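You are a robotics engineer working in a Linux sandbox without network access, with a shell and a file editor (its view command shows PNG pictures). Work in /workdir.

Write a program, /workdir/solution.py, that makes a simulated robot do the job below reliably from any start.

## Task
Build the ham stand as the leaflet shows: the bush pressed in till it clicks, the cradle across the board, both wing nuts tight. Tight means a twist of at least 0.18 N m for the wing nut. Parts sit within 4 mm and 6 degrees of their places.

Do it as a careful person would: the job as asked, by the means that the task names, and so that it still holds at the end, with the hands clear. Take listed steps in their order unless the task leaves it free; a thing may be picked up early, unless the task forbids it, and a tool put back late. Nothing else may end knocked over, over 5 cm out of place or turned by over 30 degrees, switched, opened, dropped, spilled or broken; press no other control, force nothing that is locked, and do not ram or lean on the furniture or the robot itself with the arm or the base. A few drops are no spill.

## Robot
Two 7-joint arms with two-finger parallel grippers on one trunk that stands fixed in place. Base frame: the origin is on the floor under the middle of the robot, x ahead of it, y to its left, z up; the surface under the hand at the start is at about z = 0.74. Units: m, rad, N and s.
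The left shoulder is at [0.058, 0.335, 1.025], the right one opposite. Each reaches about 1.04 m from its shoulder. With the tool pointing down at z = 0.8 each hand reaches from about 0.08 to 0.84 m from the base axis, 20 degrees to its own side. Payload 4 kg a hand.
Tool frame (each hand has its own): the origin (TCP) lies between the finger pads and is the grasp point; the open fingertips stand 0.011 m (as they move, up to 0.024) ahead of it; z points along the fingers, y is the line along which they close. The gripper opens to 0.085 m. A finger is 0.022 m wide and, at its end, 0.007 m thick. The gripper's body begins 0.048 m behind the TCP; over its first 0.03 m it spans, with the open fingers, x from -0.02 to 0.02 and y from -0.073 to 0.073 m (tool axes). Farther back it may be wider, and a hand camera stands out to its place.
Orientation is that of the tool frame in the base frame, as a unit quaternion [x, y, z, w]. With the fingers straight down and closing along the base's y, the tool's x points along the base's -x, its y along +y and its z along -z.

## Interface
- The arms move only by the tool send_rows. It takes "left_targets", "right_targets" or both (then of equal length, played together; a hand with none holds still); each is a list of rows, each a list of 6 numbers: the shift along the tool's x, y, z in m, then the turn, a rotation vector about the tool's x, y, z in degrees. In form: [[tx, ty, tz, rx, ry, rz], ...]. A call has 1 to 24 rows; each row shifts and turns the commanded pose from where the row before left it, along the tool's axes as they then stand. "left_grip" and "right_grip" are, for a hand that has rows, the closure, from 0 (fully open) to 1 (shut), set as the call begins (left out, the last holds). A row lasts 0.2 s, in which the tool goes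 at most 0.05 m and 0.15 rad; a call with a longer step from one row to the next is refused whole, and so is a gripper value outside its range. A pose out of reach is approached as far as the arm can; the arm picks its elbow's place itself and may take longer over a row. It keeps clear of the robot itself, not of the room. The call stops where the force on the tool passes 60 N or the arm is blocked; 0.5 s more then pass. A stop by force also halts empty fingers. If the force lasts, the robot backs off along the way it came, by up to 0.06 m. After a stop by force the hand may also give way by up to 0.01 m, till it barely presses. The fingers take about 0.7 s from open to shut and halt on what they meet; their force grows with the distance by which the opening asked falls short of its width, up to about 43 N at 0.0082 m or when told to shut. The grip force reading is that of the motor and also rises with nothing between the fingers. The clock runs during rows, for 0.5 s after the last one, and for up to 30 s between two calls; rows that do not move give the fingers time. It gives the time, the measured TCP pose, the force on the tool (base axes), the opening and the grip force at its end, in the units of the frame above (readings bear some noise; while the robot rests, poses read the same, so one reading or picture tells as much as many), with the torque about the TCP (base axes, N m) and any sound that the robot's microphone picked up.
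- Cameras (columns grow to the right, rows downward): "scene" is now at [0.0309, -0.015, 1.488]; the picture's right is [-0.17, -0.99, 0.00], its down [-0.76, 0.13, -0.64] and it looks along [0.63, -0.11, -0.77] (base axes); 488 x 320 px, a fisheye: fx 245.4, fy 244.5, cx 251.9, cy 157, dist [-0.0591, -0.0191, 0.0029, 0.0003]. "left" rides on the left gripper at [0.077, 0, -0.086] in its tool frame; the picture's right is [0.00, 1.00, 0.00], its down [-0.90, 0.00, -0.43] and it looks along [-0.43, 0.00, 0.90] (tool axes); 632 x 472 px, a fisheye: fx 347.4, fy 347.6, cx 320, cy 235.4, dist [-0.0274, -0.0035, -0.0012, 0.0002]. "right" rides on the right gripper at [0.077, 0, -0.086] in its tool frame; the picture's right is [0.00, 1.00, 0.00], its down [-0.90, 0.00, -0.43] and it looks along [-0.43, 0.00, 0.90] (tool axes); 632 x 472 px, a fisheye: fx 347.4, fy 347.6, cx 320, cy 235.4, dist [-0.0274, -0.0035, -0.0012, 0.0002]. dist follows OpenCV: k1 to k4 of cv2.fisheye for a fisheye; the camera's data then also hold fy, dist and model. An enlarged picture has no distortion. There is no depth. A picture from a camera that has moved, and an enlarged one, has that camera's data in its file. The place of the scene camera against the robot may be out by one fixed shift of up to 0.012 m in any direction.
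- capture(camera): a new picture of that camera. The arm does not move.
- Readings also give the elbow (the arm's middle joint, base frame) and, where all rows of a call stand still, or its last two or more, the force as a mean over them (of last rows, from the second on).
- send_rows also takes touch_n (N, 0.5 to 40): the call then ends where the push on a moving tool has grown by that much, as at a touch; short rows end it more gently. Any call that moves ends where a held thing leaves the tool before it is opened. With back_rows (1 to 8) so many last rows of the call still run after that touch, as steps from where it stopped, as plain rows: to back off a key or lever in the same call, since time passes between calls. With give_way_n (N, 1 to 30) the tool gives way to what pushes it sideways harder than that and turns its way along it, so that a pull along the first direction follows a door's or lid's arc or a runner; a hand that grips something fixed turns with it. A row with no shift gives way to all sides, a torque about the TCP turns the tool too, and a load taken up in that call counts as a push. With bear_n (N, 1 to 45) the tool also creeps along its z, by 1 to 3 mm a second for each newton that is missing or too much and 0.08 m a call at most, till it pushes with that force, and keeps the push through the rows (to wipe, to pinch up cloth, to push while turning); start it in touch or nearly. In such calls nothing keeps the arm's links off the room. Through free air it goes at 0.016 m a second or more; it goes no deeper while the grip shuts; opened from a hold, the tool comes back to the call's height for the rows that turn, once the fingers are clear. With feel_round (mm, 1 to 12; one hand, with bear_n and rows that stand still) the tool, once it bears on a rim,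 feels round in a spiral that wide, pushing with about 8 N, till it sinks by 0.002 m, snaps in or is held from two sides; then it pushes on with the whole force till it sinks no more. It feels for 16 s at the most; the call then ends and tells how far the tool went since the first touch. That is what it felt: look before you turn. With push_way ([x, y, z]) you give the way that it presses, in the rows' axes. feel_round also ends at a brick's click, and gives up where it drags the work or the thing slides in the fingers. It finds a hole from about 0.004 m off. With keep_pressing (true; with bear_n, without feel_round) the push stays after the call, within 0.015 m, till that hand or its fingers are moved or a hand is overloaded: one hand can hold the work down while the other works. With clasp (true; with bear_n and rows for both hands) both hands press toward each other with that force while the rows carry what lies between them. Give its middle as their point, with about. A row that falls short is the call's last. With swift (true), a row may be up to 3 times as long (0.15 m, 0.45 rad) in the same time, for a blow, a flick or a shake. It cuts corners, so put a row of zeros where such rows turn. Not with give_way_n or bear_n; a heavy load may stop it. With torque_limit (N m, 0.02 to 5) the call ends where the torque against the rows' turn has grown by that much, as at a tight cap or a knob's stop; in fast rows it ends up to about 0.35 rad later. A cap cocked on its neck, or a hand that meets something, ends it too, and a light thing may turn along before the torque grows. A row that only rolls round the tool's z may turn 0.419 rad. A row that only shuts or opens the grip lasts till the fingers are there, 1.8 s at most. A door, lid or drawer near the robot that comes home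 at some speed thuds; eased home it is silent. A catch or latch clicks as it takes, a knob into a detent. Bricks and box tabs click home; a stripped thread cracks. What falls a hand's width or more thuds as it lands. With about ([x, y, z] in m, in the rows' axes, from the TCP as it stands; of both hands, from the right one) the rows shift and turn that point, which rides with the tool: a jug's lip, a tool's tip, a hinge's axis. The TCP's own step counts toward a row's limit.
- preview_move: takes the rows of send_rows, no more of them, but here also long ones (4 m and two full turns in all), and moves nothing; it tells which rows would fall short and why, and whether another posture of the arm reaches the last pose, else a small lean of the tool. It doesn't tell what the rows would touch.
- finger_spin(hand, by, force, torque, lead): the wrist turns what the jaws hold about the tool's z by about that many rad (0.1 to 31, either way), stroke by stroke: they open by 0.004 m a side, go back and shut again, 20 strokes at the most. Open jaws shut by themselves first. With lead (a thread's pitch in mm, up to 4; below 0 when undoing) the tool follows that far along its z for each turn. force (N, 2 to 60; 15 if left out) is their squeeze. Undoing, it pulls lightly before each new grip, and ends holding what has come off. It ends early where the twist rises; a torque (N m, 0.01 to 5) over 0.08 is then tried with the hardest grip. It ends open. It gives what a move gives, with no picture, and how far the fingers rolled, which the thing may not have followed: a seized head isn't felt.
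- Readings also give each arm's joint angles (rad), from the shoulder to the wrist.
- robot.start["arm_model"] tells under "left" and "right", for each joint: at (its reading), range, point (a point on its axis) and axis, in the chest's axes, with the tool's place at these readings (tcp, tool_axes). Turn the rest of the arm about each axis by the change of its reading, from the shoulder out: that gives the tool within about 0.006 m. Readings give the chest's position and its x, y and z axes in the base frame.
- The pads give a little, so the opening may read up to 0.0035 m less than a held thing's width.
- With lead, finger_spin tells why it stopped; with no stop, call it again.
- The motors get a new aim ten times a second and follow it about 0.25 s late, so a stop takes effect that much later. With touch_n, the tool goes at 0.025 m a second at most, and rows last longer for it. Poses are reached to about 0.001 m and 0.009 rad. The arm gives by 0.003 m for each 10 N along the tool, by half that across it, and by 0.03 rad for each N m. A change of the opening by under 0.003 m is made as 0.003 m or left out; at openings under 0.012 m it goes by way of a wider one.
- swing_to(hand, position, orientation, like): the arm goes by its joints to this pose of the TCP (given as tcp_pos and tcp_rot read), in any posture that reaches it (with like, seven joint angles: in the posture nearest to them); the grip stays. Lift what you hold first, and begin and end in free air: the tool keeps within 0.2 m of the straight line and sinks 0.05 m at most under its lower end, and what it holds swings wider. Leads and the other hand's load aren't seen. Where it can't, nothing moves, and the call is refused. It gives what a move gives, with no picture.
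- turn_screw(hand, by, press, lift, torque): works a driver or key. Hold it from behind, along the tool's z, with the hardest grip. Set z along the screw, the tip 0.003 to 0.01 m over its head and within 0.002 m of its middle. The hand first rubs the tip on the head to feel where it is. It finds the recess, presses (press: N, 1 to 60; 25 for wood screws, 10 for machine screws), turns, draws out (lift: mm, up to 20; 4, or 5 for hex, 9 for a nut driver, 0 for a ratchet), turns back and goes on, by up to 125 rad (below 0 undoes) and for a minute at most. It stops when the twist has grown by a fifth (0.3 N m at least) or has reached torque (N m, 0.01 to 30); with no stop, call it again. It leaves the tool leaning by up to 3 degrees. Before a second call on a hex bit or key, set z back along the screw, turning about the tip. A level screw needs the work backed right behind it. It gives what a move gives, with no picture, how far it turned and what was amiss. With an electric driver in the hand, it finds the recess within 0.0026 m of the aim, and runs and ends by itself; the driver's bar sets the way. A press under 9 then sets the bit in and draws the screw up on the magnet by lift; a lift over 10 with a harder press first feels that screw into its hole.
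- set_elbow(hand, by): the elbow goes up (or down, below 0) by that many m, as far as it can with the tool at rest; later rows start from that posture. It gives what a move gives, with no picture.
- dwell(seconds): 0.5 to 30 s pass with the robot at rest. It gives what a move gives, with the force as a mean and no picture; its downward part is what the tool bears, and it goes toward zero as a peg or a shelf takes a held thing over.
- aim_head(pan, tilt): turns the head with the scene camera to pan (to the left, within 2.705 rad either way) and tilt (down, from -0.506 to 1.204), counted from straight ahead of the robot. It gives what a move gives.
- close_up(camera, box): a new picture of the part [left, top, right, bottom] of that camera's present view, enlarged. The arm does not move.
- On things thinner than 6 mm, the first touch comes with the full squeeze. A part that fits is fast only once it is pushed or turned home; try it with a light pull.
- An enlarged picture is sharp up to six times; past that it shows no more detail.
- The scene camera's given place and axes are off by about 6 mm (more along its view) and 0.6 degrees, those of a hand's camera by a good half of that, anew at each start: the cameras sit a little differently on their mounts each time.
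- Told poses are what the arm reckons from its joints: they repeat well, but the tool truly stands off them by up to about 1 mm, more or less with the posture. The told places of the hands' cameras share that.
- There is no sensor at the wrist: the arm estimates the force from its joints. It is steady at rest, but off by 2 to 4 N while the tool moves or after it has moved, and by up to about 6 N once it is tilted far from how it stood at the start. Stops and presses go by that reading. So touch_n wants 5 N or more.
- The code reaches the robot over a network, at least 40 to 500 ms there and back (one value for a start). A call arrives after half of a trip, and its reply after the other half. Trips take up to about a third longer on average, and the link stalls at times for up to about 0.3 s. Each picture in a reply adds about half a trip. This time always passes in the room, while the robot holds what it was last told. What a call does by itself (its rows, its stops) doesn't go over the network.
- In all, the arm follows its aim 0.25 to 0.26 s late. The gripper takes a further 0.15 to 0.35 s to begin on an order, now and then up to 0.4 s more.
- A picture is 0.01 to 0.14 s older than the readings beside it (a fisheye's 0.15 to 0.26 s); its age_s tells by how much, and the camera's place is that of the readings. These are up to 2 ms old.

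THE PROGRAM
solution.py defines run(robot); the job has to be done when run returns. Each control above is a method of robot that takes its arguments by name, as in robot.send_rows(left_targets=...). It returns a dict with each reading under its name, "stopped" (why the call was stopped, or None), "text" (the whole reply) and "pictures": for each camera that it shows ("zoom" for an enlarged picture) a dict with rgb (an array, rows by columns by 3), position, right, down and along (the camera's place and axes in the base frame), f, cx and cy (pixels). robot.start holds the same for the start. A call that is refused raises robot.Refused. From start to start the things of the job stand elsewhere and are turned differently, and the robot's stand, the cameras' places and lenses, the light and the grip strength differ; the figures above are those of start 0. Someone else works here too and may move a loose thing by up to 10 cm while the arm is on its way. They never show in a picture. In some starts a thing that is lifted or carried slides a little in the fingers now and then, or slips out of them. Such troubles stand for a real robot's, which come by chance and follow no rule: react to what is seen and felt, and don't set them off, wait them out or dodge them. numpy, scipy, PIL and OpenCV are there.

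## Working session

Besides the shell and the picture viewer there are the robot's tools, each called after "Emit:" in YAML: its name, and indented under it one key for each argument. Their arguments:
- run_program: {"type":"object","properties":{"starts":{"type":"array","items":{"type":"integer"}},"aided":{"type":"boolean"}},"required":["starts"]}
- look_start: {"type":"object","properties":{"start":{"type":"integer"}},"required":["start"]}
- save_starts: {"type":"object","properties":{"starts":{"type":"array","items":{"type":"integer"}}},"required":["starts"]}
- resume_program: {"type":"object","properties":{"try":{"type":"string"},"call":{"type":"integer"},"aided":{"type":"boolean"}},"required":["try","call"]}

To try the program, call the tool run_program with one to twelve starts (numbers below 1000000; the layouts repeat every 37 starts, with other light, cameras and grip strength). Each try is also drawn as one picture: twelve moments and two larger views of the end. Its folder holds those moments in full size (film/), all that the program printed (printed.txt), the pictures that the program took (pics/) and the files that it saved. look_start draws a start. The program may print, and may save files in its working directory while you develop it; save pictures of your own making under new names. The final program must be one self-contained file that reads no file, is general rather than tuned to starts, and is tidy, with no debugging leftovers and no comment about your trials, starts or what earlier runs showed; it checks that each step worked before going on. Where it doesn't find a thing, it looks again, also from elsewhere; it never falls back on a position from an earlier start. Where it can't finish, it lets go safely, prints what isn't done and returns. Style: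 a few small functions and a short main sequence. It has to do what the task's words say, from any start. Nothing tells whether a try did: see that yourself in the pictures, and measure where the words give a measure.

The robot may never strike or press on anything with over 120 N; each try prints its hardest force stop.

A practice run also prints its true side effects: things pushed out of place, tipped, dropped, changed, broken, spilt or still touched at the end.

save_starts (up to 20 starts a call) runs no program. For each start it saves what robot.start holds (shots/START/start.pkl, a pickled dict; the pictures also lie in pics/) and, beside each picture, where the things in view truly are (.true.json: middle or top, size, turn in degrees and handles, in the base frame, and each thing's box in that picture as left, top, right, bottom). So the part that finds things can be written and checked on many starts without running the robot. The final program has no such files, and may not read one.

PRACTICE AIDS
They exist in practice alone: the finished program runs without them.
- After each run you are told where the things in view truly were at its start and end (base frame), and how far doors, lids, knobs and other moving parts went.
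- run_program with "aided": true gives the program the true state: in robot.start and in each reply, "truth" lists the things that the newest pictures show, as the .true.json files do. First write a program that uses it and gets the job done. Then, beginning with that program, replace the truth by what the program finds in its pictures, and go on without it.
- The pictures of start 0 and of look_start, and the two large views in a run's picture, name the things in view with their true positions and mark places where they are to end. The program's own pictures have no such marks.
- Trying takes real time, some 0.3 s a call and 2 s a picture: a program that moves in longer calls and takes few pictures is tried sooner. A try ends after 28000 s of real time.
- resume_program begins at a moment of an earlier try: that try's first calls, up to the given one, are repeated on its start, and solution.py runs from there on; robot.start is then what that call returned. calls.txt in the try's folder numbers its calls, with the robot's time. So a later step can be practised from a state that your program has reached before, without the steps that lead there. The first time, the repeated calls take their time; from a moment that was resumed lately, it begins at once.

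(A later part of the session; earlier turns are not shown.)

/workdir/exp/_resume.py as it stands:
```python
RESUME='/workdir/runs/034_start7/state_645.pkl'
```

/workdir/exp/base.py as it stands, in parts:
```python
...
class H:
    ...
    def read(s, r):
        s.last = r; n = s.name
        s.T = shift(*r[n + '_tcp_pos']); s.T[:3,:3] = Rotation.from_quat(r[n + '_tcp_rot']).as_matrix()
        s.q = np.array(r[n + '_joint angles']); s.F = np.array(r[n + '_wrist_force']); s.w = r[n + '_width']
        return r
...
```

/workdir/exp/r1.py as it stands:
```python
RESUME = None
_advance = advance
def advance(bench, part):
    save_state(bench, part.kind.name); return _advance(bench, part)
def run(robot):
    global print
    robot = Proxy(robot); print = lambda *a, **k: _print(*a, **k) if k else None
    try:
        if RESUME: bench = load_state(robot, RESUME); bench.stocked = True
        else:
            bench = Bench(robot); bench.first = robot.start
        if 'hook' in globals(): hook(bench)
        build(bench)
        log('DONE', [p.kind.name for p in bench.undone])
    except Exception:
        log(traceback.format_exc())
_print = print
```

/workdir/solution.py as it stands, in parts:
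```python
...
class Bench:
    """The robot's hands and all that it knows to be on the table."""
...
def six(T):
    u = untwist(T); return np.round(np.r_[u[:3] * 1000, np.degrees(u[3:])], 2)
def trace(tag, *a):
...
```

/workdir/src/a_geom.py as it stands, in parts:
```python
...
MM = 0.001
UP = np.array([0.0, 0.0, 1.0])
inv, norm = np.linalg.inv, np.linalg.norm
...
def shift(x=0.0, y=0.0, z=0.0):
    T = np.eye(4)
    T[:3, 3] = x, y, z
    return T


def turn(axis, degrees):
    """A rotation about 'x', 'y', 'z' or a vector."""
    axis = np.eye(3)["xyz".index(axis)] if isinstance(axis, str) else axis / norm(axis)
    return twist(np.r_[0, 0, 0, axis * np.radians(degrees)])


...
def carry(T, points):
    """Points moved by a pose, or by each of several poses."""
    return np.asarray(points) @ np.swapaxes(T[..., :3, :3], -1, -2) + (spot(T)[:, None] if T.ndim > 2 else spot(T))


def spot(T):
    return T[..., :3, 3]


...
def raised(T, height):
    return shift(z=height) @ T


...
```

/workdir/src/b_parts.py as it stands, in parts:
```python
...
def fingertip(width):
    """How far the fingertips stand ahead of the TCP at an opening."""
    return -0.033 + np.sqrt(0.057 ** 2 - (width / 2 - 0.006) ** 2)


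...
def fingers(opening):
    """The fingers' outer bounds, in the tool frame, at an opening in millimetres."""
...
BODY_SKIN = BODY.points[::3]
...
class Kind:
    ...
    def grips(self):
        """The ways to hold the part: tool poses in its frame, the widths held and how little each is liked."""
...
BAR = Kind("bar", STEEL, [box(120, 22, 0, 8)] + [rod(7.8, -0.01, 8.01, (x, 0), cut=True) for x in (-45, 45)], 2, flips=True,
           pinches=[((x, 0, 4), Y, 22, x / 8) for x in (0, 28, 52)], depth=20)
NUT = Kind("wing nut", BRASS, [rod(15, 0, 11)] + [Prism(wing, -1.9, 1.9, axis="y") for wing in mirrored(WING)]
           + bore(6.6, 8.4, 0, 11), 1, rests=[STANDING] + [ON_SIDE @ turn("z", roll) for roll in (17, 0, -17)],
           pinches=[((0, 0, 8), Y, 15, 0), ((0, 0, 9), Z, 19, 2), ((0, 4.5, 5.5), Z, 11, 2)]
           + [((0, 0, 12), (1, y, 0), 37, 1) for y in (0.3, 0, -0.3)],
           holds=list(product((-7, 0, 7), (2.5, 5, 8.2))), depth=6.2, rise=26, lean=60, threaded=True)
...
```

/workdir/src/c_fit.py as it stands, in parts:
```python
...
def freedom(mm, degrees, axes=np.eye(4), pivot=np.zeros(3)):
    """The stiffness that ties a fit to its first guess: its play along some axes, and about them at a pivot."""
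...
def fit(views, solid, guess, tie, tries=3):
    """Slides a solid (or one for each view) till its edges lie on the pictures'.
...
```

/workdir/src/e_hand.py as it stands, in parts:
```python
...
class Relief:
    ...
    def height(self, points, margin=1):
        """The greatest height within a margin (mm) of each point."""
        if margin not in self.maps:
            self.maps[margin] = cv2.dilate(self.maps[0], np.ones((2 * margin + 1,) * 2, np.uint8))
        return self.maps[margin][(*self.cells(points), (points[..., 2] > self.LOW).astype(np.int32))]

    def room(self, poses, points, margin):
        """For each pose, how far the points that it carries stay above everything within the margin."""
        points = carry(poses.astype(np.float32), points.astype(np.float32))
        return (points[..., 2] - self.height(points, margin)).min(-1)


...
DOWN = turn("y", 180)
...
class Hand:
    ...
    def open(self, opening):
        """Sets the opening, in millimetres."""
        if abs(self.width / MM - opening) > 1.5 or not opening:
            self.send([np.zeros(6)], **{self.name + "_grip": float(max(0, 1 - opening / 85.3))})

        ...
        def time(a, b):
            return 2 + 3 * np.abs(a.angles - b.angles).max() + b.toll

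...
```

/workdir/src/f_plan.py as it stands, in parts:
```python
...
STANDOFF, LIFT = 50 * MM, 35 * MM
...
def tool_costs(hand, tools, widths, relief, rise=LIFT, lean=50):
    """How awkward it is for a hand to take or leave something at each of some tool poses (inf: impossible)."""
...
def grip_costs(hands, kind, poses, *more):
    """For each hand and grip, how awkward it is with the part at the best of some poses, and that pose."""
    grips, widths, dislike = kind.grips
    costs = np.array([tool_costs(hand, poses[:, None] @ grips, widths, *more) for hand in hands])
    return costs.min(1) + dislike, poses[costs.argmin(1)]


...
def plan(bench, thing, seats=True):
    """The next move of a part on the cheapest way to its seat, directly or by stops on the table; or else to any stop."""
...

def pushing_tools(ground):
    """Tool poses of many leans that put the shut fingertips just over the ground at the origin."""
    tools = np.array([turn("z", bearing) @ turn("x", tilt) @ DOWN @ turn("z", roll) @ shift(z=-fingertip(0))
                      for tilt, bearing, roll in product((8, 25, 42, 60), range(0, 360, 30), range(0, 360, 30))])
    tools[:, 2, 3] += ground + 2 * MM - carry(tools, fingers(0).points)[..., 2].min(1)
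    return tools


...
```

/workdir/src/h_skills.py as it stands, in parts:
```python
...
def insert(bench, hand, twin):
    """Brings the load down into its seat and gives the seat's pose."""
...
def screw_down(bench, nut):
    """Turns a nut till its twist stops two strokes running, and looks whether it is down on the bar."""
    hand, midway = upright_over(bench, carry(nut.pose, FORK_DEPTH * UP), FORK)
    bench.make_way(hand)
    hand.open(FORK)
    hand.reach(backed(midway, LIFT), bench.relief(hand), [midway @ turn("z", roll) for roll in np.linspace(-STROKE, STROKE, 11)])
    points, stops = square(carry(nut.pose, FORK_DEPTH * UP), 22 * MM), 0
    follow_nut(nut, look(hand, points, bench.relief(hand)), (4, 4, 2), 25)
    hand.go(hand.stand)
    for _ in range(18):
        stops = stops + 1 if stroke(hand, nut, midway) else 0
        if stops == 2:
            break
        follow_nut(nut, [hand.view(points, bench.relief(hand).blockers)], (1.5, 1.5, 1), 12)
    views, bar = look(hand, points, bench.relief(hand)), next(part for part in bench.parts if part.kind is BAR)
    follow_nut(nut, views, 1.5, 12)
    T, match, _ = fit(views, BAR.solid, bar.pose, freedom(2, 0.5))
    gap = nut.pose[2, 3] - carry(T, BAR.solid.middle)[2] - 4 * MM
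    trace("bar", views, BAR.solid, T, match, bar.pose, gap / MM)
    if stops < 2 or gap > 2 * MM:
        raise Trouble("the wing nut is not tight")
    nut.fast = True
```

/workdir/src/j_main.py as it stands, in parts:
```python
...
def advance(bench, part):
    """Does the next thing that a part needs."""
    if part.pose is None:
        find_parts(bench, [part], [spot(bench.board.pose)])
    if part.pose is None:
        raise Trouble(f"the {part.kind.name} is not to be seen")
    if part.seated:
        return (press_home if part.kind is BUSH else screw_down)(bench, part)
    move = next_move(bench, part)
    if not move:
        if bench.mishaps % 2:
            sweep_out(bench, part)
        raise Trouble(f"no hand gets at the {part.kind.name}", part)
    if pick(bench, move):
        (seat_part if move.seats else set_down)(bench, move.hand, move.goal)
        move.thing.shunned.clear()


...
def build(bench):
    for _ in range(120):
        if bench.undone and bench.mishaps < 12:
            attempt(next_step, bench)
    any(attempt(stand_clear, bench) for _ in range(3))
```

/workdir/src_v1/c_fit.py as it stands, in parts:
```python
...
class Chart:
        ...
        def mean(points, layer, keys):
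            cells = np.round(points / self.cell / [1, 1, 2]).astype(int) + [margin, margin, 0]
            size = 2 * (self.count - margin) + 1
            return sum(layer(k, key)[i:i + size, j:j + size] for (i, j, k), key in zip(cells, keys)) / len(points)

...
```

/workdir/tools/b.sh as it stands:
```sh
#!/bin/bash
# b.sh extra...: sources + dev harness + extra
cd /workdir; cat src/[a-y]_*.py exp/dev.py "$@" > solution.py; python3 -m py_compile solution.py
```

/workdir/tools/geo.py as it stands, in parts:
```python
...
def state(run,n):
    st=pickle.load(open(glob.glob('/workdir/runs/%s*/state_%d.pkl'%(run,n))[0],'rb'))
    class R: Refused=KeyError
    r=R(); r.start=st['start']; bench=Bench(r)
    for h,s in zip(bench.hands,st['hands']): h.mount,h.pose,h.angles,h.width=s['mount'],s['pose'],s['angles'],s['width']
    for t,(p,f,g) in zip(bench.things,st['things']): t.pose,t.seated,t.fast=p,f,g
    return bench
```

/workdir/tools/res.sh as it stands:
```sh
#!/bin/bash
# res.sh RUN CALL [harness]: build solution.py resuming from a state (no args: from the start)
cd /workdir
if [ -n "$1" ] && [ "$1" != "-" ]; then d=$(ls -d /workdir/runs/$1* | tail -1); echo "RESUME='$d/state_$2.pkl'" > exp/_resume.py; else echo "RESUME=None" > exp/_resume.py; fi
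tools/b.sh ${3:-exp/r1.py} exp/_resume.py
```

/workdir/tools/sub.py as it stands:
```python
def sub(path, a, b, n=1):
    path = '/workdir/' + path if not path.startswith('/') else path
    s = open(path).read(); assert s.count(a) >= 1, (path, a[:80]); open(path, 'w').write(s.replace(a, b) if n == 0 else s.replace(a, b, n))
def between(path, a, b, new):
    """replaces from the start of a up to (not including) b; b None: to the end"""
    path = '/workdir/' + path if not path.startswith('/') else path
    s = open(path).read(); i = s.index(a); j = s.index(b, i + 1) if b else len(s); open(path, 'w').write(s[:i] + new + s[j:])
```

```bash
cd /workdir && python3 tools/sm.py 036; grep -a -v 'measure\|swing\|worth\|vantage' runs/036_start7/log.txt | cut -c1-220 | head -50
```

```text
== 036_start7

 653/1230s wing nut <l w15 seat cinf t90>180> !653 TROUBLE no hand gets at the wing nut!
 668/1295s wing nut <l w15 seat cinf t90>180> !673 TROUBLE no hand gets at the wing nut!
 681/1339s wing nut <l w15 seat cinf t90>180> !681 TROUBLE no hand gets at the wing nut!
 688/1365s wing nut <l w15 seat cinf t90>180> !695 TROUBLE no hand gets at the wing nut!
 703/1424s wing nut <l w15 seat cinf t90>180> !703 TROUBLE no hand gets at the wing nut!
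 710/1446s wing nut <l w15 seat cinf t90>180> !715 TROUBLE no hand gets at the wing nut!
 723/1482s wing nut <l w15 seat cinf t90>180> !723 TROUBLE no hand gets at the wing nut!
 730/1508s wing nut <l w15 seat cinf t90>180> !737 TROUBLE no hand gets at the wing nut!
 746/1562s wing nut <l w15 seat cinf t90>180> !746 TROUBLE no hand gets at the wing nut!
 753/1597s wing nut <l w15 seat cinf t90>180> !758 TROUBLE no hand gets at the wing nut!
 766/1642s wing nut <l w15 seat cinf t90>180> !766 TROUBLE no hand gets at the wing nut!
 773/1664s wing nut <l w15 seat cinf t90>180> !778 TROUBLE no hand gets at the wing nut! !780 DONE ['wing nut', 'wing nut']! | last 780 1696  ['555', '415'] cpu 229
[646 1218s] before [ 485.53 -350.82  752.65]
[646 1218s] expected [ 485.53 -350.82  752.65]
[653 1230s] after [ 484.51 -350.56  752.51]
[653 1230s] STATE wing nut ['282', '183'] cpu 12
[653 1230s] plan wing nut left 15 0 True inf 90.00 180.00
[653 1230s] TROUBLE no hand gets at the wing nut
[665 1287s] cand wing nut 0.9193975 0.9166667 [682.79 127.51 773.21]
[668 1295s] ground 0.93022084 0.44 -0.78 False
[668 1295s] STATE wing nut ['449', '449'] cpu 58
[668 1295s] plan wing nut left 15 0 True inf 90.00 180.00
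[672 1322s] pushed right [-10.    17.32   0.  ] [ 0.02 -0.25 -0.05 -0.05 -0.16 -0.1 ] 42.00
[673 1324s] TROUBLE no hand gets at the wing nut
[681 1339s] STATE wing nut ['555', '471'] cpu 76
[681 1339s] plan wing nut left 15 0 True inf 90.00 180.00
[681 1339s] TROUBLE no hand gets at the wing nut
[688 1365s] STATE wing nut ['555', '419'] cpu 93
[688 1365s] plan wing nut left 15 0 True inf 90.00 180.00
[694 1407s] pushed right [ 0. 20.  0.] [ 0.17  0.05 -0.87  0.2   0.16 -0.16] 42.00
[695 1408s] TROUBLE no hand gets at the wing nut
[703 1424s] STATE wing nut ['555', '398'] cpu 111
[703 1424s] plan wing nut left 15 0 True inf 90.00 180.00
[703 1424s] TROUBLE no hand gets at the wing nut
[710 1446s] STATE wing nut ['555', '414'] cpu 127
[710 1446s] plan wing nut left 15 0 True inf 90.00 180.00
[714 1472s] pushed left [ -0. -20.   0.] [ 0.84 -1.25  0.46  0.12 -0.09 -0.21] 60.00
[715 1473s] TROUBLE no hand gets at the wing nut
[723 1482s] STATE wing nut ['555', '424'] cpu 145
[723 1482s] plan wing nut left 15 0 True inf 90.00 180.00
[723 1482s] TROUBLE no hand gets at the wing nut
[730 1508s] STATE wing nut ['555', '402'] cpu 161
[730 1508s] plan wing nut left 15 0 True inf 90.00 180.00
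[736 1545s] pushed right [-10.    17.32   0.  ] [-0.02 -0.42  0.2   0.39 -0.02  0.13] 60.00
[737 1546s] TROUBLE no hand gets at the wing nut
[746 1562s] STATE wing nut ['555', '402'] cpu 181
[746 1562s] plan wing nut left 15 0 True inf 90.00 180.00
[746 1562s] TROUBLE no hand gets at the wing nut
[753 1597s] STATE wing nut ['555', '402'] cpu 197
[753 1597s] plan wing nut left 15 0 True inf 90.00 180.00
[757 1631s] pushed left [ -0. -20.   0.] [ 0.11 -0.95  0.21 -0.12 -0.09  0.21] 60.00
[758 1632s] TROUBLE no hand gets at the wing nut
[766 1642s] STATE wing nut ['555', '424'] cpu 213
[766 1642s] plan wing nut left 15 0 True inf 90.00 180.00
[766 1642s] TROUBLE no hand gets at the wing nut
[773 1664s] STATE wing nut ['555', '415'] cpu 229
[773 1664s] plan wing nut left 15 0 True inf 90.00 180.00
[777 1689s] pushed left [ -0. -20.   0.] [ 0.59 -0.64 -0.92 -0.05 -0.02  0.25] 60.00
[778 1690s] TROUBLE no hand gets at the wing nut
[780 1696s] DONE ['wing nut', 'wing nut']
```

```bash
cd /workdir && cat > /tmp/e2.py <<'E'
import sys; sys.path.insert(0,'tools')
from sub import sub, between
s = open('src/f_plan.py').read()
s = s[:s.index('def pushing_tools')] + '''def pushing_tools(points, line):
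    """Tool poses of many leans in which the shut fingertips, just over the ground, touch some points from behind."""
    tools = np.array([turn("z", bearing) @ turn("x", tilt) @ DOWN @ turn("z", roll) @ shift(z=-fingertip(0))
                      for tilt, bearing, roll in product((8, 25, 42, 55, 68), range(0, 360, 30), range(0, 360, 30))])
    tips, middle = carry(tools, fingers(0).points), points.mean(0)
    lift = points[:, 2].min() + 2 * MM - tips[..., 2].min(1, keepdims=True)
    front = np.where(tips[..., 2] + lift < points[:, 2].max(), tips @ line, -1).max(1, keepdims=True)
    tools[:, :3, 3] += middle * [1, 1, 0] + lift * UP + (((points - middle) @ line).min() - front) * line
    return tools


def plan_push(bench, thing):
    """The push that brings a part to where it is easiest to grip: the hand, its first and last pose, and the way."""
    relief, full, points = bench.relief(thing, *bench.hands), bench.relief(*bench.hands), thing.points
    ground, choices = points[:, 2].min(), [(np.inf,)]
    for bearing, length in product(range(0, 360, 30), (20 * MM, 45 * MM, 80 * MM)):
        line = turn("z", bearing)[:3, 0]
        rooms = relief.room(np.array([shift(*along * line) for along in np.linspace(0, length, 9)]), points, 1)
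        if rooms.min() < min(rooms[0], 0) - 5 * MM:
            continue
        moved, tools = shift(*length * line) @ thing.pose, pushing_tools(points, line)
        there = min(grip_costs(bench.hands, thing.kind, moved @ thing.kind.twins, relief)[0].min(), 20)
        there += 40 * sum(np.maximum(relief.height(points + length * line, margin) - ground, 0).mean() for margin in (20, 50))
        there += 30 * norm(spot(moved) - [0.5, 0, ground]) + 30 * length + bench.dice.uniform(0, 1)
        stages = [shift(*along * line) @ tools for along in (-8 * MM, length / 2, length)]
        for hand in bench.hands:
            cost = np.mean([tool_costs(hand, stage, 0, around) for stage, around in zip(stages, (full, relief, relief))], 0)
            choices.append((there + cost.min() / 2, hand, stages[0][cost.argmin()], stages[-1][cost.argmin()], length * line))
    return min(choices, key=lambda choice: choice[0])[1:]
'''
open('src/f_plan.py','w').write(s)
E
python3 /tmp/e2.py;  cat > /tmp/t5.py <<'E'
exec(open('/workdir/tools/geo.py').read())
for src, k in ((('036_start7', 668), -2), (('036_start7', 773), -2), (('034_start7', 678), -2), (('036_start7', 668), -1)):
  bench = state(*src); nut = bench.parts[k]; print(nut.middle)
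  for i in range(4):
    t=time.time(); m = plan(bench, nut); print('move', bool(m), time.time()-t, m and NUT.grips[1][m.grip])
    if m and k == -2 or i and m: break
    t=time.time(); p = plan_push(bench, nut)
    if not p: print('no push'); break
    print(p[0].name, spot(p[1]), p[1][:3,2], p[3], time.time()-t); nut.pose = shift(*p[3]) @ nut.pose
E
python3 /tmp/t5.py
```

```text
[0.683 0.128 0.774]
move False 5.085289716720581 None
right [0.698 0.089 0.795] [ 0.211  0.366 -0.906] [-0.01   0.017  0.   ] 1.264836311340332
move False 3.410794496536255 None
right [0.657 0.098 0.793] [ 0.     0.669 -0.743] [0.01  0.017 0.   ] 1.046682596206665
move False 3.3022749423980713 None
left [0.686 0.211 0.787] [-0.    -0.927 -0.375] [-0.   -0.02  0.  ] 1.134605884552002
move False 3.2627551555633545 None
right [0.686 0.095 0.791] [ 0.     0.819 -0.574] [0.   0.02 0.  ] 1.1928925514221191
[0.679 0.156 0.774]
move False 3.329796314239502 None
left [0.682 0.206 0.787] [-0.    -0.927 -0.375] [-0.   -0.02  0.  ] 0.9969377517700195
move False 3.2709829807281494 None
right [0.694 0.097 0.793] [ 0.     0.669 -0.743] [-0.01   0.017  0.   ] 0.9433214664459229
move False 3.3498518466949463 None
left [0.672 0.204 0.787] [-0.    -0.927 -0.375] [-0.   -0.02  0.  ] 0.992365837097168
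move False 3.044705390930176 None
right [0.653 0.089 0.794] [ 0.     0.423 -0.906] [0.01  0.017 0.   ] 1.1002037525177002
[0.722 0.101 0.775]
move False 3.0174896717071533 None
right [0.677 0.105 0.795] [ 0.335  0.579 -0.743] [ 0.069 -0.04   0.   ] 1.436263084411621
move True 2.8472630977630615 37
[ 0.485 -0.351  0.753]
move True 3.2397305965423584 11
right [ 0.435 -0.364  0.771] [-0.41  -0.709 -0.574] [0.017 0.01  0.   ] 2.6380584239959717
move True 0.4752664566040039 37
```

```bash
cd /workdir && cat > /tmp/t6.py <<'E'
exec(open('/workdir/tools/geo.py').read())
bench = state('036_start7', 668); thing = bench.parts[-2]
relief, full, points = bench.relief(thing, *bench.hands), bench.relief(*bench.hands), thing.points
print(points.min(0), points.max(0))
line = np.array([0,-1.,0]); tools = pushing_tools(points, line)
T = shift(*-0.008*line) @ tools
F = np.vstack([fingers(0).points, fingers(9).points])
sel = (T[:,1,2] > 0.3) & (np.abs(T[:,0,2]) < 0.05) & ((np.abs(T[:,0,0])<0.05) | (np.abs(T[:,0,1])<0.05))
for t in T[sel]:
    print(t[:3,2].round(2), t[:3,0].round(2), (spot(t)*1000).round(), *['fing %.1f body %.1f |' % (full.room(s[None], F, 1)[0]*1000, full.room(s[None], BODY_SKIN, 9)[0]*1000) for s in (t, raised(t, LIFT))])
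for dy in (0, -10, -20, -30, -45):
  print(dy, [np.round(grip_costs(bench.hands, NUT, shift(dx*MM, dy*MM) @ thing.pose @ NUT.twins, relief)[0].min(), 1) for dx in (-20, -10, 0, 10)])
E
python3 /tmp/t6.py
```

```text
[0.671 0.109 0.766] [0.693 0.146 0.781]
[ 0.    0.42 -0.91] [-1.  0. -0.] [686. 164. 793.] fing -134.6 body -114.2 | fing -135.9 body -102.3 |
[ 0.    0.42 -0.91] [-0.    0.91  0.42] [686. 159. 794.] fing -144.4 body -127.4 | fing -136.1 body -92.4 |
[ 0.    0.42 -0.91] [1. 0. 0.] [686. 164. 793.] fing -134.6 body -125.1 | fing -135.9 body -102.4 |
[ 0.    0.42 -0.91] [ 0.   -0.91 -0.42] [686. 159. 794.] fing -144.4 body -135.8 | fing -136.1 body -100.8 |
[ 0.    0.67 -0.74] [-1.  0. -0.] [686. 165. 790.] fing -135.1 body -108.5 | fing -136.2 body -74.1 |
[ 0.    0.67 -0.74] [-0.    0.74  0.67] [686. 157. 793.] fing -118.7 body -131.3 | fing -136.2 body -96.3 |
[ 0.    0.67 -0.74] [1. 0. 0.] [686. 165. 790.] fing -135.1 body -127.8 | fing -136.2 body -92.8 |
[ 0.    0.67 -0.74] [ 0.   -0.74 -0.67] [686. 157. 793.] fing -118.7 body -131.2 | fing -136.2 body -96.2 |
[ 0.    0.82 -0.57] [-1.  0. -0.] [686. 184. 788.] fing -135.9 body -116.5 | fing -135.4 body -122.6 |
[ 0.    0.82 -0.57] [-0.    0.57  0.82] [686. 157. 791.] fing -126.3 body -70.2 | fing -136.3 body -65.6 |
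[ 0.    0.82 -0.57] [ 1. -0.  0.] [686. 184. 788.] fing -135.9 body -133.8 | fing -135.4 body -122.7 |
[ 0.    0.82 -0.57] [ 0.   -0.57 -0.82] [686. 157. 791.] fing -126.3 body -13.1 | fing -136.3 body -60.0 |
[ 0.    0.93 -0.37] [-1.  0. -0.] [686. 223. 787.] fing -97.7 body -172.8 | fing -135.7 body -137.8 |
[ 0.    0.93 -0.37] [-0.    0.37  0.93] [686. 188. 787.] fing -165.5 body -92.7 | fing -130.5 body -114.8 |
[ 0.    0.93 -0.37] [ 1. -0.  0.] [686. 223. 787.] fing -97.7 body -172.8 | fing -135.7 body -137.8 |
[ 0.    0.93 -0.37] [ 0.   -0.37 -0.93] [686. 188. 787.] fing -165.5 body -122.9 | fing -130.5 body -133.4 |
0 [np.float64(inf), np.float64(4.6), np.float64(inf), np.float64(inf)]
-10 [np.float64(4.5), np.float64(4.1), np.float64(inf), np.float64(inf)]
-20 [np.float64(3.8), np.float64(3.9), np.float64(4.1), np.float64(5.6)]
-30 [np.float64(3.7), np.float64(3.8), np.float64(4.1), np.float64(4.2)]
-45 [np.float64(3.8), np.float64(4.1), np.float64(5.6), np.float64(6.0)]
```

```bash
cd /workdir && python3 - <<'E'
import sys; sys.path.insert(0,'tools')
from sub import sub
sub('src/f_plan.py', '(20 * MM, 45 * MM, 80 * MM)', '(10 * MM, 22 * MM, 45 * MM, 80 * MM)')
sub('src/f_plan.py', '''- front) * line
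    return tools''', '''- front) * line
    return np.vstack([shift(*aside * MM * np.cross(line, UP)) @ tools for aside in (0, -8, 8)])''')
sub('src/f_plan.py', 'bench.dice.uniform(0, 1)', 'bench.dice.uniform(0, 3)')
sub('src/f_plan.py', '(-8 * MM, length / 2, length)', '(-6 * MM, length / 2, length)')
E
python3 /tmp/t5.py
```

```text
[0.683 0.128 0.774]
move False 5.361769437789917 None
right [0.701 0.092 0.793] [ 0.335  0.579 -0.743] [-0.009  0.005  0.   ] 2.3972673416137695
move False 3.520231246948242 None
right [0.669 0.088 0.794] [ 0.     0.423 -0.906] [0.   0.01 0.  ] 2.509385824203491
move False 3.5525267124176025 None
right [0.664 0.095 0.794] [ 0.     0.423 -0.906] [0.005 0.009 0.   ] 2.447209358215332
move False 3.5597808361053467 None
right [0.689 0.108 0.793] [ 0.     0.669 -0.743] [-0.005  0.009  0.   ] 2.708969831466675
[0.679 0.156 0.774]
move False 3.5165517330169678 None
left [0.691 0.202 0.793] [-0.    -0.669 -0.743] [-0.005 -0.009  0.   ] 2.077693223953247
move False 3.3201518058776855 None
left [0.677 0.196 0.787] [-0.    -0.927 -0.375] [-0.   -0.01  0.  ] 2.4177353382110596
move False 3.2168493270874023 None
right [0.659 0.095 0.794] [ 0.     0.423 -0.906] [0.005 0.009 0.   ] 2.3659169673919678
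move False 3.3952932357788086 None
right [0.696 0.107 0.791] [ 0.     0.819 -0.574] [-0.009  0.005  0.   ] 1.799149751663208
[0.722 0.101 0.775]
move False 3.320159912109375 None
right [0.685 0.092 0.795] [ 0.335  0.579 -0.743] [0.08 0.   0.  ] 2.796445608139038
move True 0.33992910385131836 37
[ 0.485 -0.351  0.753]
move True 3.348644971847534 11
right [ 0.462 -0.386  0.773] [-0.423  0.    -0.906] [0.04  0.069 0.   ] 7.656217575073242
move True 0.5791869163513184 37
```

```bash
cd /workdir && python3 - <<'E'
import sys; sys.path.insert(0,'tools')
from sub import sub
sub('src/f_plan.py', '''        moved, tools = shift(*length * line) @ thing.pose, pushing_tools(points, line)
''', '''        fall, tools = max(rooms[-1], 0), pushing_tools(points, line)
        moved = shift(*length * line - fall * UP) @ thing.pose
''')
sub('src/f_plan.py', '+ 30 * length + bench.dice', '+ 30 * length + 100 * fall + bench.dice')
sub('src/j_main.py', 'if bench.mishaps % 2:', 'if bench.mishaps:')
E
cat > src/z_run.py <<'E'


def run(robot):
    bench = Bench(robot)
    build(bench)
    undone = ", ".join(part.kind.name for part in bench.undone)
    print(f"Not done: {undone}." if undone else "The ham stand is built.")
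E
cat > tools/final.py <<'E'
"""Builds the final solution.py: the sources without their trace lines."""
import glob, ast, re, py_compile
text = ''.join(open(f).read() for f in sorted(glob.glob('/workdir/src/[a-z]_*.py')))
lines = [l for l in text.split('\n') if not l.lstrip().startswith('trace(')]
text = '\n'.join(lines)
assert 'trace' not in text and 'six(' not in text
open('/workdir/solution.py', 'w').write(text); py_compile.compile('/workdir/solution.py', doraise=True)
tree = ast.parse(text)
used = {n.id for n in ast.walk(tree) if isinstance(n, ast.Name) and isinstance(n.ctx, ast.Load)} | {n.attr for n in ast.walk(tree) if isinstance(n, ast.Attribute) and isinstance(n.ctx, ast.Load)}
for n in ast.walk(tree):
    if isinstance(n, (ast.FunctionDef, ast.ClassDef)) and n.name not in used and n.name not in ('run', '__init__'): print('unused def', n.name)
    if isinstance(n, ast.Attribute) and isinstance(n.ctx, ast.Store) and n.attr not in used: print('unused attr', n.attr)
    if isinstance(n, ast.FunctionDef):
        loads = {m.id for m in ast.walk(n) if isinstance(m, ast.Name) and isinstance(m.ctx, ast.Load)}
        for v in {m.id for m in ast.walk(n) if isinstance(m, ast.Name) and isinstance(m.ctx, ast.Store)} | {a.arg for a in n.args.args}:
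            if v not in loads and v not in ('_', 'self'): print('unused', v, 'in', n.name)
for n in tree.body:
    if isinstance(n, ast.Assign):
        for m in ast.walk(n):
            if isinstance(m, ast.Name) and isinstance(m.ctx, ast.Store) and m.id not in used: print('unused const', m.id)
print(len(lines), 'lines; too long:', [i + 1 for i, l in enumerate(lines) if len(l) > 130])
E
python3 tools/final.py
```

```text
unused match in screw_down
1852 lines; too long: [357, 365, 956]
```

```bash
cd /workdir && python3 - <<'E'
import sys; sys.path.insert(0,'tools')
from sub import sub
sub('src/h_skills.py', '''    T, match, _ = fit(views, BAR.solid, bar.pose, freedom(2, 0.5))
''', '''    T = fit(views, BAR.solid, bar.pose, freedom(2, 0.5)).pose
''')
sub('src/h_skills.py', 'trace("bar", views, BAR.solid, T, match, bar.pose, gap / MM)', 'trace("bar", views, BAR.solid, T, 1.0, bar.pose, gap / MM)')
E
python3 tools/final.py
```

```text
1852 lines; too long: [357, 365, 956]
```

Emit:
run_program:
  starts: [8]

```text
start 8: the program ran to its end; ended at 2222 s after 1001 calls; force stops 0; side effects: none; picture: runs/037_start8/film.png
truly, at the start (base frame, m): ham stand board middle [0.575, 0.17, 0.753], turned -90.0 degrees; upright middle [0.502, 0.564, 0.752], turned -85.0 degrees; spacer sleeve middle [0.45, 0.411, 0.759], turned -85.0 degrees; upright middle [0.51, 0.479, 0.752], turned -85.0 degrees; spacer sleeve middle [0.58, 0.422, 0.759], turned -85.0 degrees; brace panel middle [0.49, -0.115, 0.758], turned -18.0 degrees; hoof saddle middle [0.61, -0.099, 0.757], turned -90.0 degrees; clamp bar middle [0.61, -0.167, 0.756], turned -90.0 degrees; hip cradle middle [0.795, -0.23, 0.778], turned 34.0 degrees; drip dish middle [0.49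, -0.223, 0.754], turned 0.0 degrees; wing nut middle [0.399, -0.078, 0.751], turned 54.0 degrees; wing nut middle [0.382, -0.175, 0.751], turned 85.0 degrees; swivel bush middle [0.407, -0.235, 0.755], turned -90.0 degrees; green spares tray middle [0.525, -0.165, 0.751], turned -90.0 degrees; green parts tray middle [0.513, 0.501, 0.746], turned -85.0 degrees; ham stand leaflet middle [0.854, 0.265, 0.873], turned -94.0 degrees
truly, at the end (base frame, m): ham stand board middle [0.575, 0.17, 0.753], turned -90.0 degrees; upright middle [0.617, 0.305, 0.867], turned -91.0 degrees; spacer sleeve middle [0.53, 0.304, 0.948], turned -172.0 degrees; upright middle [0.533, 0.305, 0.867], turned 89.0 degrees; spacer sleeve middle [0.62, 0.305, 0.948], turned -111.0 degrees; brace panel middle [0.575, 0.305, 0.876], turned 90.0 degrees; hoof saddle middle [0.575, 0.304, 0.92], turned -90.0 degrees; clamp bar middle [0.574, 0.304, 0.967], turned -90.0 degrees; hip cradle middle [0.575, 0.045, 0.797], turned 90.0 degrees; drip dish middle [0.576, 0.181, 0.771], turned -90.0 degrees; wing nut middle [0.53, 0.305, 0.981], turned 162.0 degrees; wing nut middle [0.62, 0.305, 0.981], turned 97.0 degrees; swivel bush middle [0.575, 0.045, 0.765], turned -97.0 degrees; green parts tray middle [0.513, 0.501, 0.746], turned -85.0 degrees
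Setback: the fingers missed the wing nut.
Setback: the fingers missed the wing nut.
The ham stand is built.
```

```bash
cd /workdir && cp solution.py final_037.py && tools/res.sh
```

```text
(no output)
```

Emit:
run_program:
  starts: [10,11,12]
  aided: true

```text
start 10: the program ran to its end; ended at 1965 s after 945 calls; force stops 0; side effects: none; picture: runs/038_start10/film.png
truly, at the start (base frame, m): ham stand board middle [0.725, 0.02, 0.753], turned -90.0 degrees; upright middle [0.675, 0.414, 0.752], turned -91.0 degrees; spacer sleeve middle [0.606, 0.268, 0.759], turned -91.0 degrees; upright middle [0.673, 0.328, 0.752], turned -91.0 degrees; spacer sleeve middle [0.736, 0.265, 0.759], turned -91.0 degrees; brace panel middle [0.648, -0.279, 0.758], turned 113.0 degrees; hoof saddle middle [0.768, -0.261, 0.757], turned -89.0 degrees; clamp bar middle [0.769, -0.329, 0.756], turned -89.0 degrees; hip cradle middle [0.771, -0.394, 0.783], turned -89.0 degrees; drip dish middle [0.651, -0.387, 0.754], turned 1.0 degrees; wing nut middle [0.564, -0.287, 0.751], turned -136.0 degrees; wing nut middle [0.567, -0.354, 0.751], turned -166.0 degrees; swivel bush middle [0.568, -0.401, 0.755], turned -89.0 degrees; green spares tray middle [0.684, -0.328, 0.751], turned -89.0 degrees
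truly, at the end (base frame, m): ham stand board middle [0.725, 0.02, 0.753], turned -90.0 degrees; upright middle [0.683, 0.155, 0.867], turned 89.0 degrees; spacer sleeve middle [0.77, 0.155, 0.948], turned -50.0 degrees; upright middle [0.767, 0.155, 0.867], turned -90.0 degrees; spacer sleeve middle [0.68, 0.154, 0.948], turned -82.0 degrees; brace panel middle [0.725, 0.155, 0.876], turned 90.0 degrees; hoof saddle middle [0.725, 0.155, 0.92], turned -90.0 degrees; clamp bar middle [0.725, 0.155, 0.967], turned -90.0 degrees; hip cradle middle [0.725, -0.105, 0.797], turned -90.0 degrees; drip dish middle [0.725, 0.031, 0.771], turned 90.0 degrees; wing nut middle [0.68, 0.155, 0.981], turned 145.0 degrees; wing nut middle [0.769, 0.155, 0.981], turned 142.0 degrees; swivel bush middle [0.725, -0.105, 0.765], turned 64.0 degrees; green parts tray middle [0.678, 0.35, 0.746], turned -91.0 degrees; green spares tray middle [0.684, -0.329, 0.751], turned -89.0 degrees

start 11: the program ran to its end; ended at 1833 s after 961 calls; force stops 0; side effects: none; picture: runs/038_start11/film.png
truly, at the start (base frame, m): ham stand board middle [0.675, 0.07, 0.753], turned -90.0 degrees; upright middle [0.608, 0.476, 0.752], turned -89.0 degrees; spacer sleeve middle [0.546, 0.327, 0.759], turned -89.0 degrees; upright middle [0.61, 0.39, 0.752], turned -89.0 degrees; spacer sleeve middle [0.676, 0.33, 0.759], turned -89.0 degrees; brace panel middle [0.616, -0.231, 0.758], turned 117.0 degrees; hoof saddle middle [0.73, -0.198, 0.757], turned -91.0 degrees; clamp bar middle [0.738, -0.277, 0.756], turned -87.0 degrees; hip cradle middle [0.741, -0.343, 0.783], turned -87.0 degrees; drip dish middle [0.621, -0.339, 0.754], turned 3.0 degrees; wing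 nut middle [0.516, -0.214, 0.751], turned -136.0 degrees; wing nut middle [0.521, -0.285, 0.751], turned 80.0 degrees; swivel bush middle [0.539, -0.355, 0.755], turned -87.0 degrees; green spares tray middle [0.653, -0.279, 0.751], turned -87.0 degrees; green parts tray middle [0.614, 0.412, 0.746], turned -89.0 degrees
truly, at the end (base frame, m): ham stand board middle [0.675, 0.07, 0.753], turned -90.0 degrees; upright middle [0.717, 0.205, 0.867], turned -91.0 degrees; spacer sleeve middle [0.72, 0.205, 0.948], turned 158.0 degrees; upright middle [0.633, 0.205, 0.867], turned 89.0 degrees; spacer sleeve middle [0.631, 0.204, 0.948], turned -100.0 degrees; brace panel middle [0.675, 0.205, 0.876], turned -90.0 degrees; hoof saddle middle [0.675, 0.204, 0.92], turned -89.0 degrees; clamp bar middle [0.675, 0.205, 0.967], turned -89.0 degrees; hip cradle middle [0.675, -0.055, 0.797], turned -90.0 degrees; drip dish middle [0.675, 0.08, 0.771], turned -90.0 degrees; wing nut middle [0.631, 0.205, 0.981], turned -117.0 degrees; wing nut middle [0.72, 0.205, 0.981], turned 109.0 degrees; swivel bush middle [0.675, -0.055, 0.765], turned -62.0 degrees; green parts tray middle [0.614, 0.412, 0.746], turned -89.0 degrees; green spares tray middle [0.652, -0.281, 0.751], turned -87.0 degrees

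start 12: the program ran to its end; ended at 1759 s after 892 calls; force stops 0; side effects: none; picture: runs/038_start12/film.png
truly, at the start (base frame, m): ham stand board middle [0.675, 0.02, 0.753], turned -90.0 degrees; upright middle [0.616, 0.429, 0.752], turned -88.0 degrees; spacer sleeve middle [0.556, 0.279, 0.759], turned -88.0 degrees; upright middle [0.619, 0.343, 0.752], turned -88.0 degrees; spacer sleeve middle [0.686, 0.283, 0.759], turned -88.0 degrees; brace panel middle [0.59, -0.265, 0.758], turned 25.0 degrees; hoof saddle middle [0.71, -0.249, 0.757], turned -90.0 degrees; clamp bar middle [0.71, -0.317, 0.756], turned -90.0 degrees; hip cradle middle [0.797, -0.382, 0.778], turned -64.0 degrees; drip dish middle [0.59, -0.373, 0.754], turned 0.0 degrees; wing nut middle [0.489, -0.225, 0.751], turned 8.0 degrees; wing nut middle [0.494, -0.336, 0.751], turned 35.0 degrees; swivel bush middle [0.482, -0.415, 0.755], turned 153.0 degrees; green spares tray middle [0.625, -0.315, 0.751], turned -90.0 degrees
truly, at the end (base frame, m): ham stand board middle [0.675, 0.02, 0.753], turned -90.0 degrees; upright middle [0.717, 0.155, 0.867], turned -91.0 degrees; spacer sleeve middle [0.72, 0.155, 0.948], turned 128.0 degrees; upright middle [0.633, 0.155, 0.867], turned 89.0 degrees; spacer sleeve middle [0.63, 0.154, 0.948], turned -58.0 degrees; brace panel middle [0.675, 0.155, 0.876], turned -90.0 degrees; hoof saddle middle [0.675, 0.156, 0.92], turned -89.0 degrees; clamp bar middle [0.675, 0.155, 0.967], turned -89.0 degrees; hip cradle middle [0.675, -0.105, 0.797], turned -83.0 degrees; drip dish middle [0.675, 0.03, 0.771], turned -90.0 degrees; wing nut middle [0.631, 0.155, 0.981], turned 124.0 degrees; wing nut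 middle [0.72, 0.155, 0.981], turned 111.0 degrees; swivel bush middle [0.675, -0.105, 0.764], turned 149.0 degrees; green parts tray middle [0.623, 0.365, 0.746], turned -88.0 degrees; green spares tray middle [0.625, -0.315, 0.751], turned -90.0 degrees
```

```bash
cd /workdir && python3 tools/sm.py 038 | sed 's/![0-9]* STOP send_rows stopped in row . (left hand): the held thing left the tool; the commanded pose is now the measu!/~/g'
```

```text
== 038_start10

 107/216s dish <r w56 seat c5 t30>30> v074:board0.80(-4,2,4|-0,0,0) P p P p p z0.54
 173/338s bush <r w30 seat c3 t0>0> !187 TROUBLE the fingers missed the bush!
 223/442s bush <r w30 seat c3 t0>0> P P P p z1.08
 269/531s bush heard: snap'] press15
 275/549s cradle <r w22 seat c1 t15>15> p z-0.89
 313/616s upright <l w56 seat c4 t0>90> p z0.91
 355/701s upright <l w56 STOP c12 t0>90> arc arc
 379/763s upright <l w16 seat c3 t45>45> arc p z1.03
 421/845s brace <r w79 STOP c13 t15>75> arc
 444/898s brace <l w12 seat c2 t15>15>
    [1.31 0.82 1.05]] p z-0.25
 484/980s saddle <r w50 seat c8 t45>45> v138:load0.95(1,-0,-3|0,-6,0)
    [0.94 -0.57 1.24]] p z-0.55
 523/1057s sleeve <l w15 seat c4 t30>30> p z-0.01
 564/1131s sleeve <l w15 seat c1 t15>15> p z-0.64
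 606/1205s bar <r w22 seat c7 t45>45>
    [-1.87 1.55 -0.31]] p z-0.53
 644/1275s wing nut <r w37 seat c6 t15>75>
 654/1294s wing nut <r w37 seat c7 t0>90> arc p z-0.15
 688/1388s wing nutssssssssssssTT gap0.43
 791/1622s wing nut <r w37 seat c5 t0>90>
 799/1637s wing nut <r w37 seat c6 t0>90> p z0.31
 835/1730s wing nutssssssssssssTT gap1.52 !940 DONE []! | last 940 1965  ['677', '575'] cpu 276
== 038_start11

 108/185s dish <r w56 seat c3 t15>15> p z1.08
 144/252s bush <r w30 seat c3 t0>0> p z1.56
 179/313s bush heard: snap'] press15
 186/333s cradle <r w22 seat c1 t15>15> p z-0.53
 223/384s upright <l w56 seat c5 t0>90> p z0.35
 265/458s upright <l w56 STOP c12 t15>75>
 289/515s upright <l w16 seat c3 t45>45> p z0.52
 331/584s brace <r w79 STOP c13 t15>75>
 352/629s brace <l w12 seat c1 t15>15>
    [0.78 -0.12 1. ]] p z-0.05
 393/702s saddle <l w50 seat c9 t30>30>
    [-0.53 -0. 0.13]] p z-0.13
 431/768s sleeve <l w15 seat c1 t15>15> v127:load0.67 p z-0.46
 471/840s sleeve <l w15 seat c1 t0>0> p z0.11
 511/905s bar <r w22 STOP c12 t0>0>
 532/941s bar <l w22 seat c3 t0>0>
    [-0.72 0.23 0.26]] p z-0.41
 571/999s wing nut <r w37 seat c6 t0>90>
 581/1017s wing nut <r w37 seat c6 t0>90> arc p z0.55
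 617/1097s wing nutssssssssssssT ~sT ~T gap0.99
 735/1334s wing nut <r w37 seat c11 t0>90> !748 TROUBLE the fingers missed the wing nut!
 757/1390s wing nut <r w11 STOP c18 t13>30>
 778/1454s wing nut <r w37 seat c5 t0>90>
 787/1465s wing nut <l w37 seat c6 t0>90> !802 TROUBLE the fingers missed the wing nut! arc
 821/1560s wing nut <l w15 seat c2 t0>0> p z-0.24
 859/1623s wing nutsssssssssssTT ~ gap1.46 !959 DONE []! | last 959 1833  ['671', '556'] cpu 309
== 038_start12

 113/217s dish <r w56 seat c2 t15>15> p z1.53
 147/277s bush <r w30 seat c3 t0>0> p z1.65
 185/348s bush press15 heard: snap'] press25
 193/370s cradle <r w22 seat c1 t15>15> p z-0.95
 233/434s upright <l w56 seat c4 t0>90> p z0.52
 276/514s upright <l w56 STOP c12 t15>75>
 299/569s upright <l w16 seat c3 t45>45> arc p z0.37
 342/646s brace <r w79 STOP c13 t15>75>
 363/692s brace <l w12 seat c1 t15>15>
    [0.65 0.38 1.21]] p z0.1
 404/768s saddle <r w50 seat c7 t30>30>
    [-1.33 2.41 -0.21]] p z2.43
 444/836s sleeve <l w15 seat c3 t15>15> arc arc p z0.07
 487/926s sleeve <l w15 seat c1 t0>0> p z-0.14
 524/988s bar <r w22 seat c6 t30>30>
    [0.57 2.25 0.24]] p z0.11
 566/1057s wing nut <r w37 seat c6 t30>60>
 576/1079s wing nut <r w37 seat c7 t0>90> arc arc p z0.56
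 611/1162s wing nutssssssssssssTT ~ gap0.24
 714/1382s wing nut <r w11 STOP c19 t0>0>
 734/1434s wing nut <r w37 seat c6 t0>90>
 742/1446s wing nut <r w37 seat c7 t60>30> heard: pop'] heard: snap'] arc p z0.68
 781/1535s wing nutssssssssssssTT ~ gap0.51 !886 DONE []! | last 886 1759  ['676', '560'] cpu 254
```

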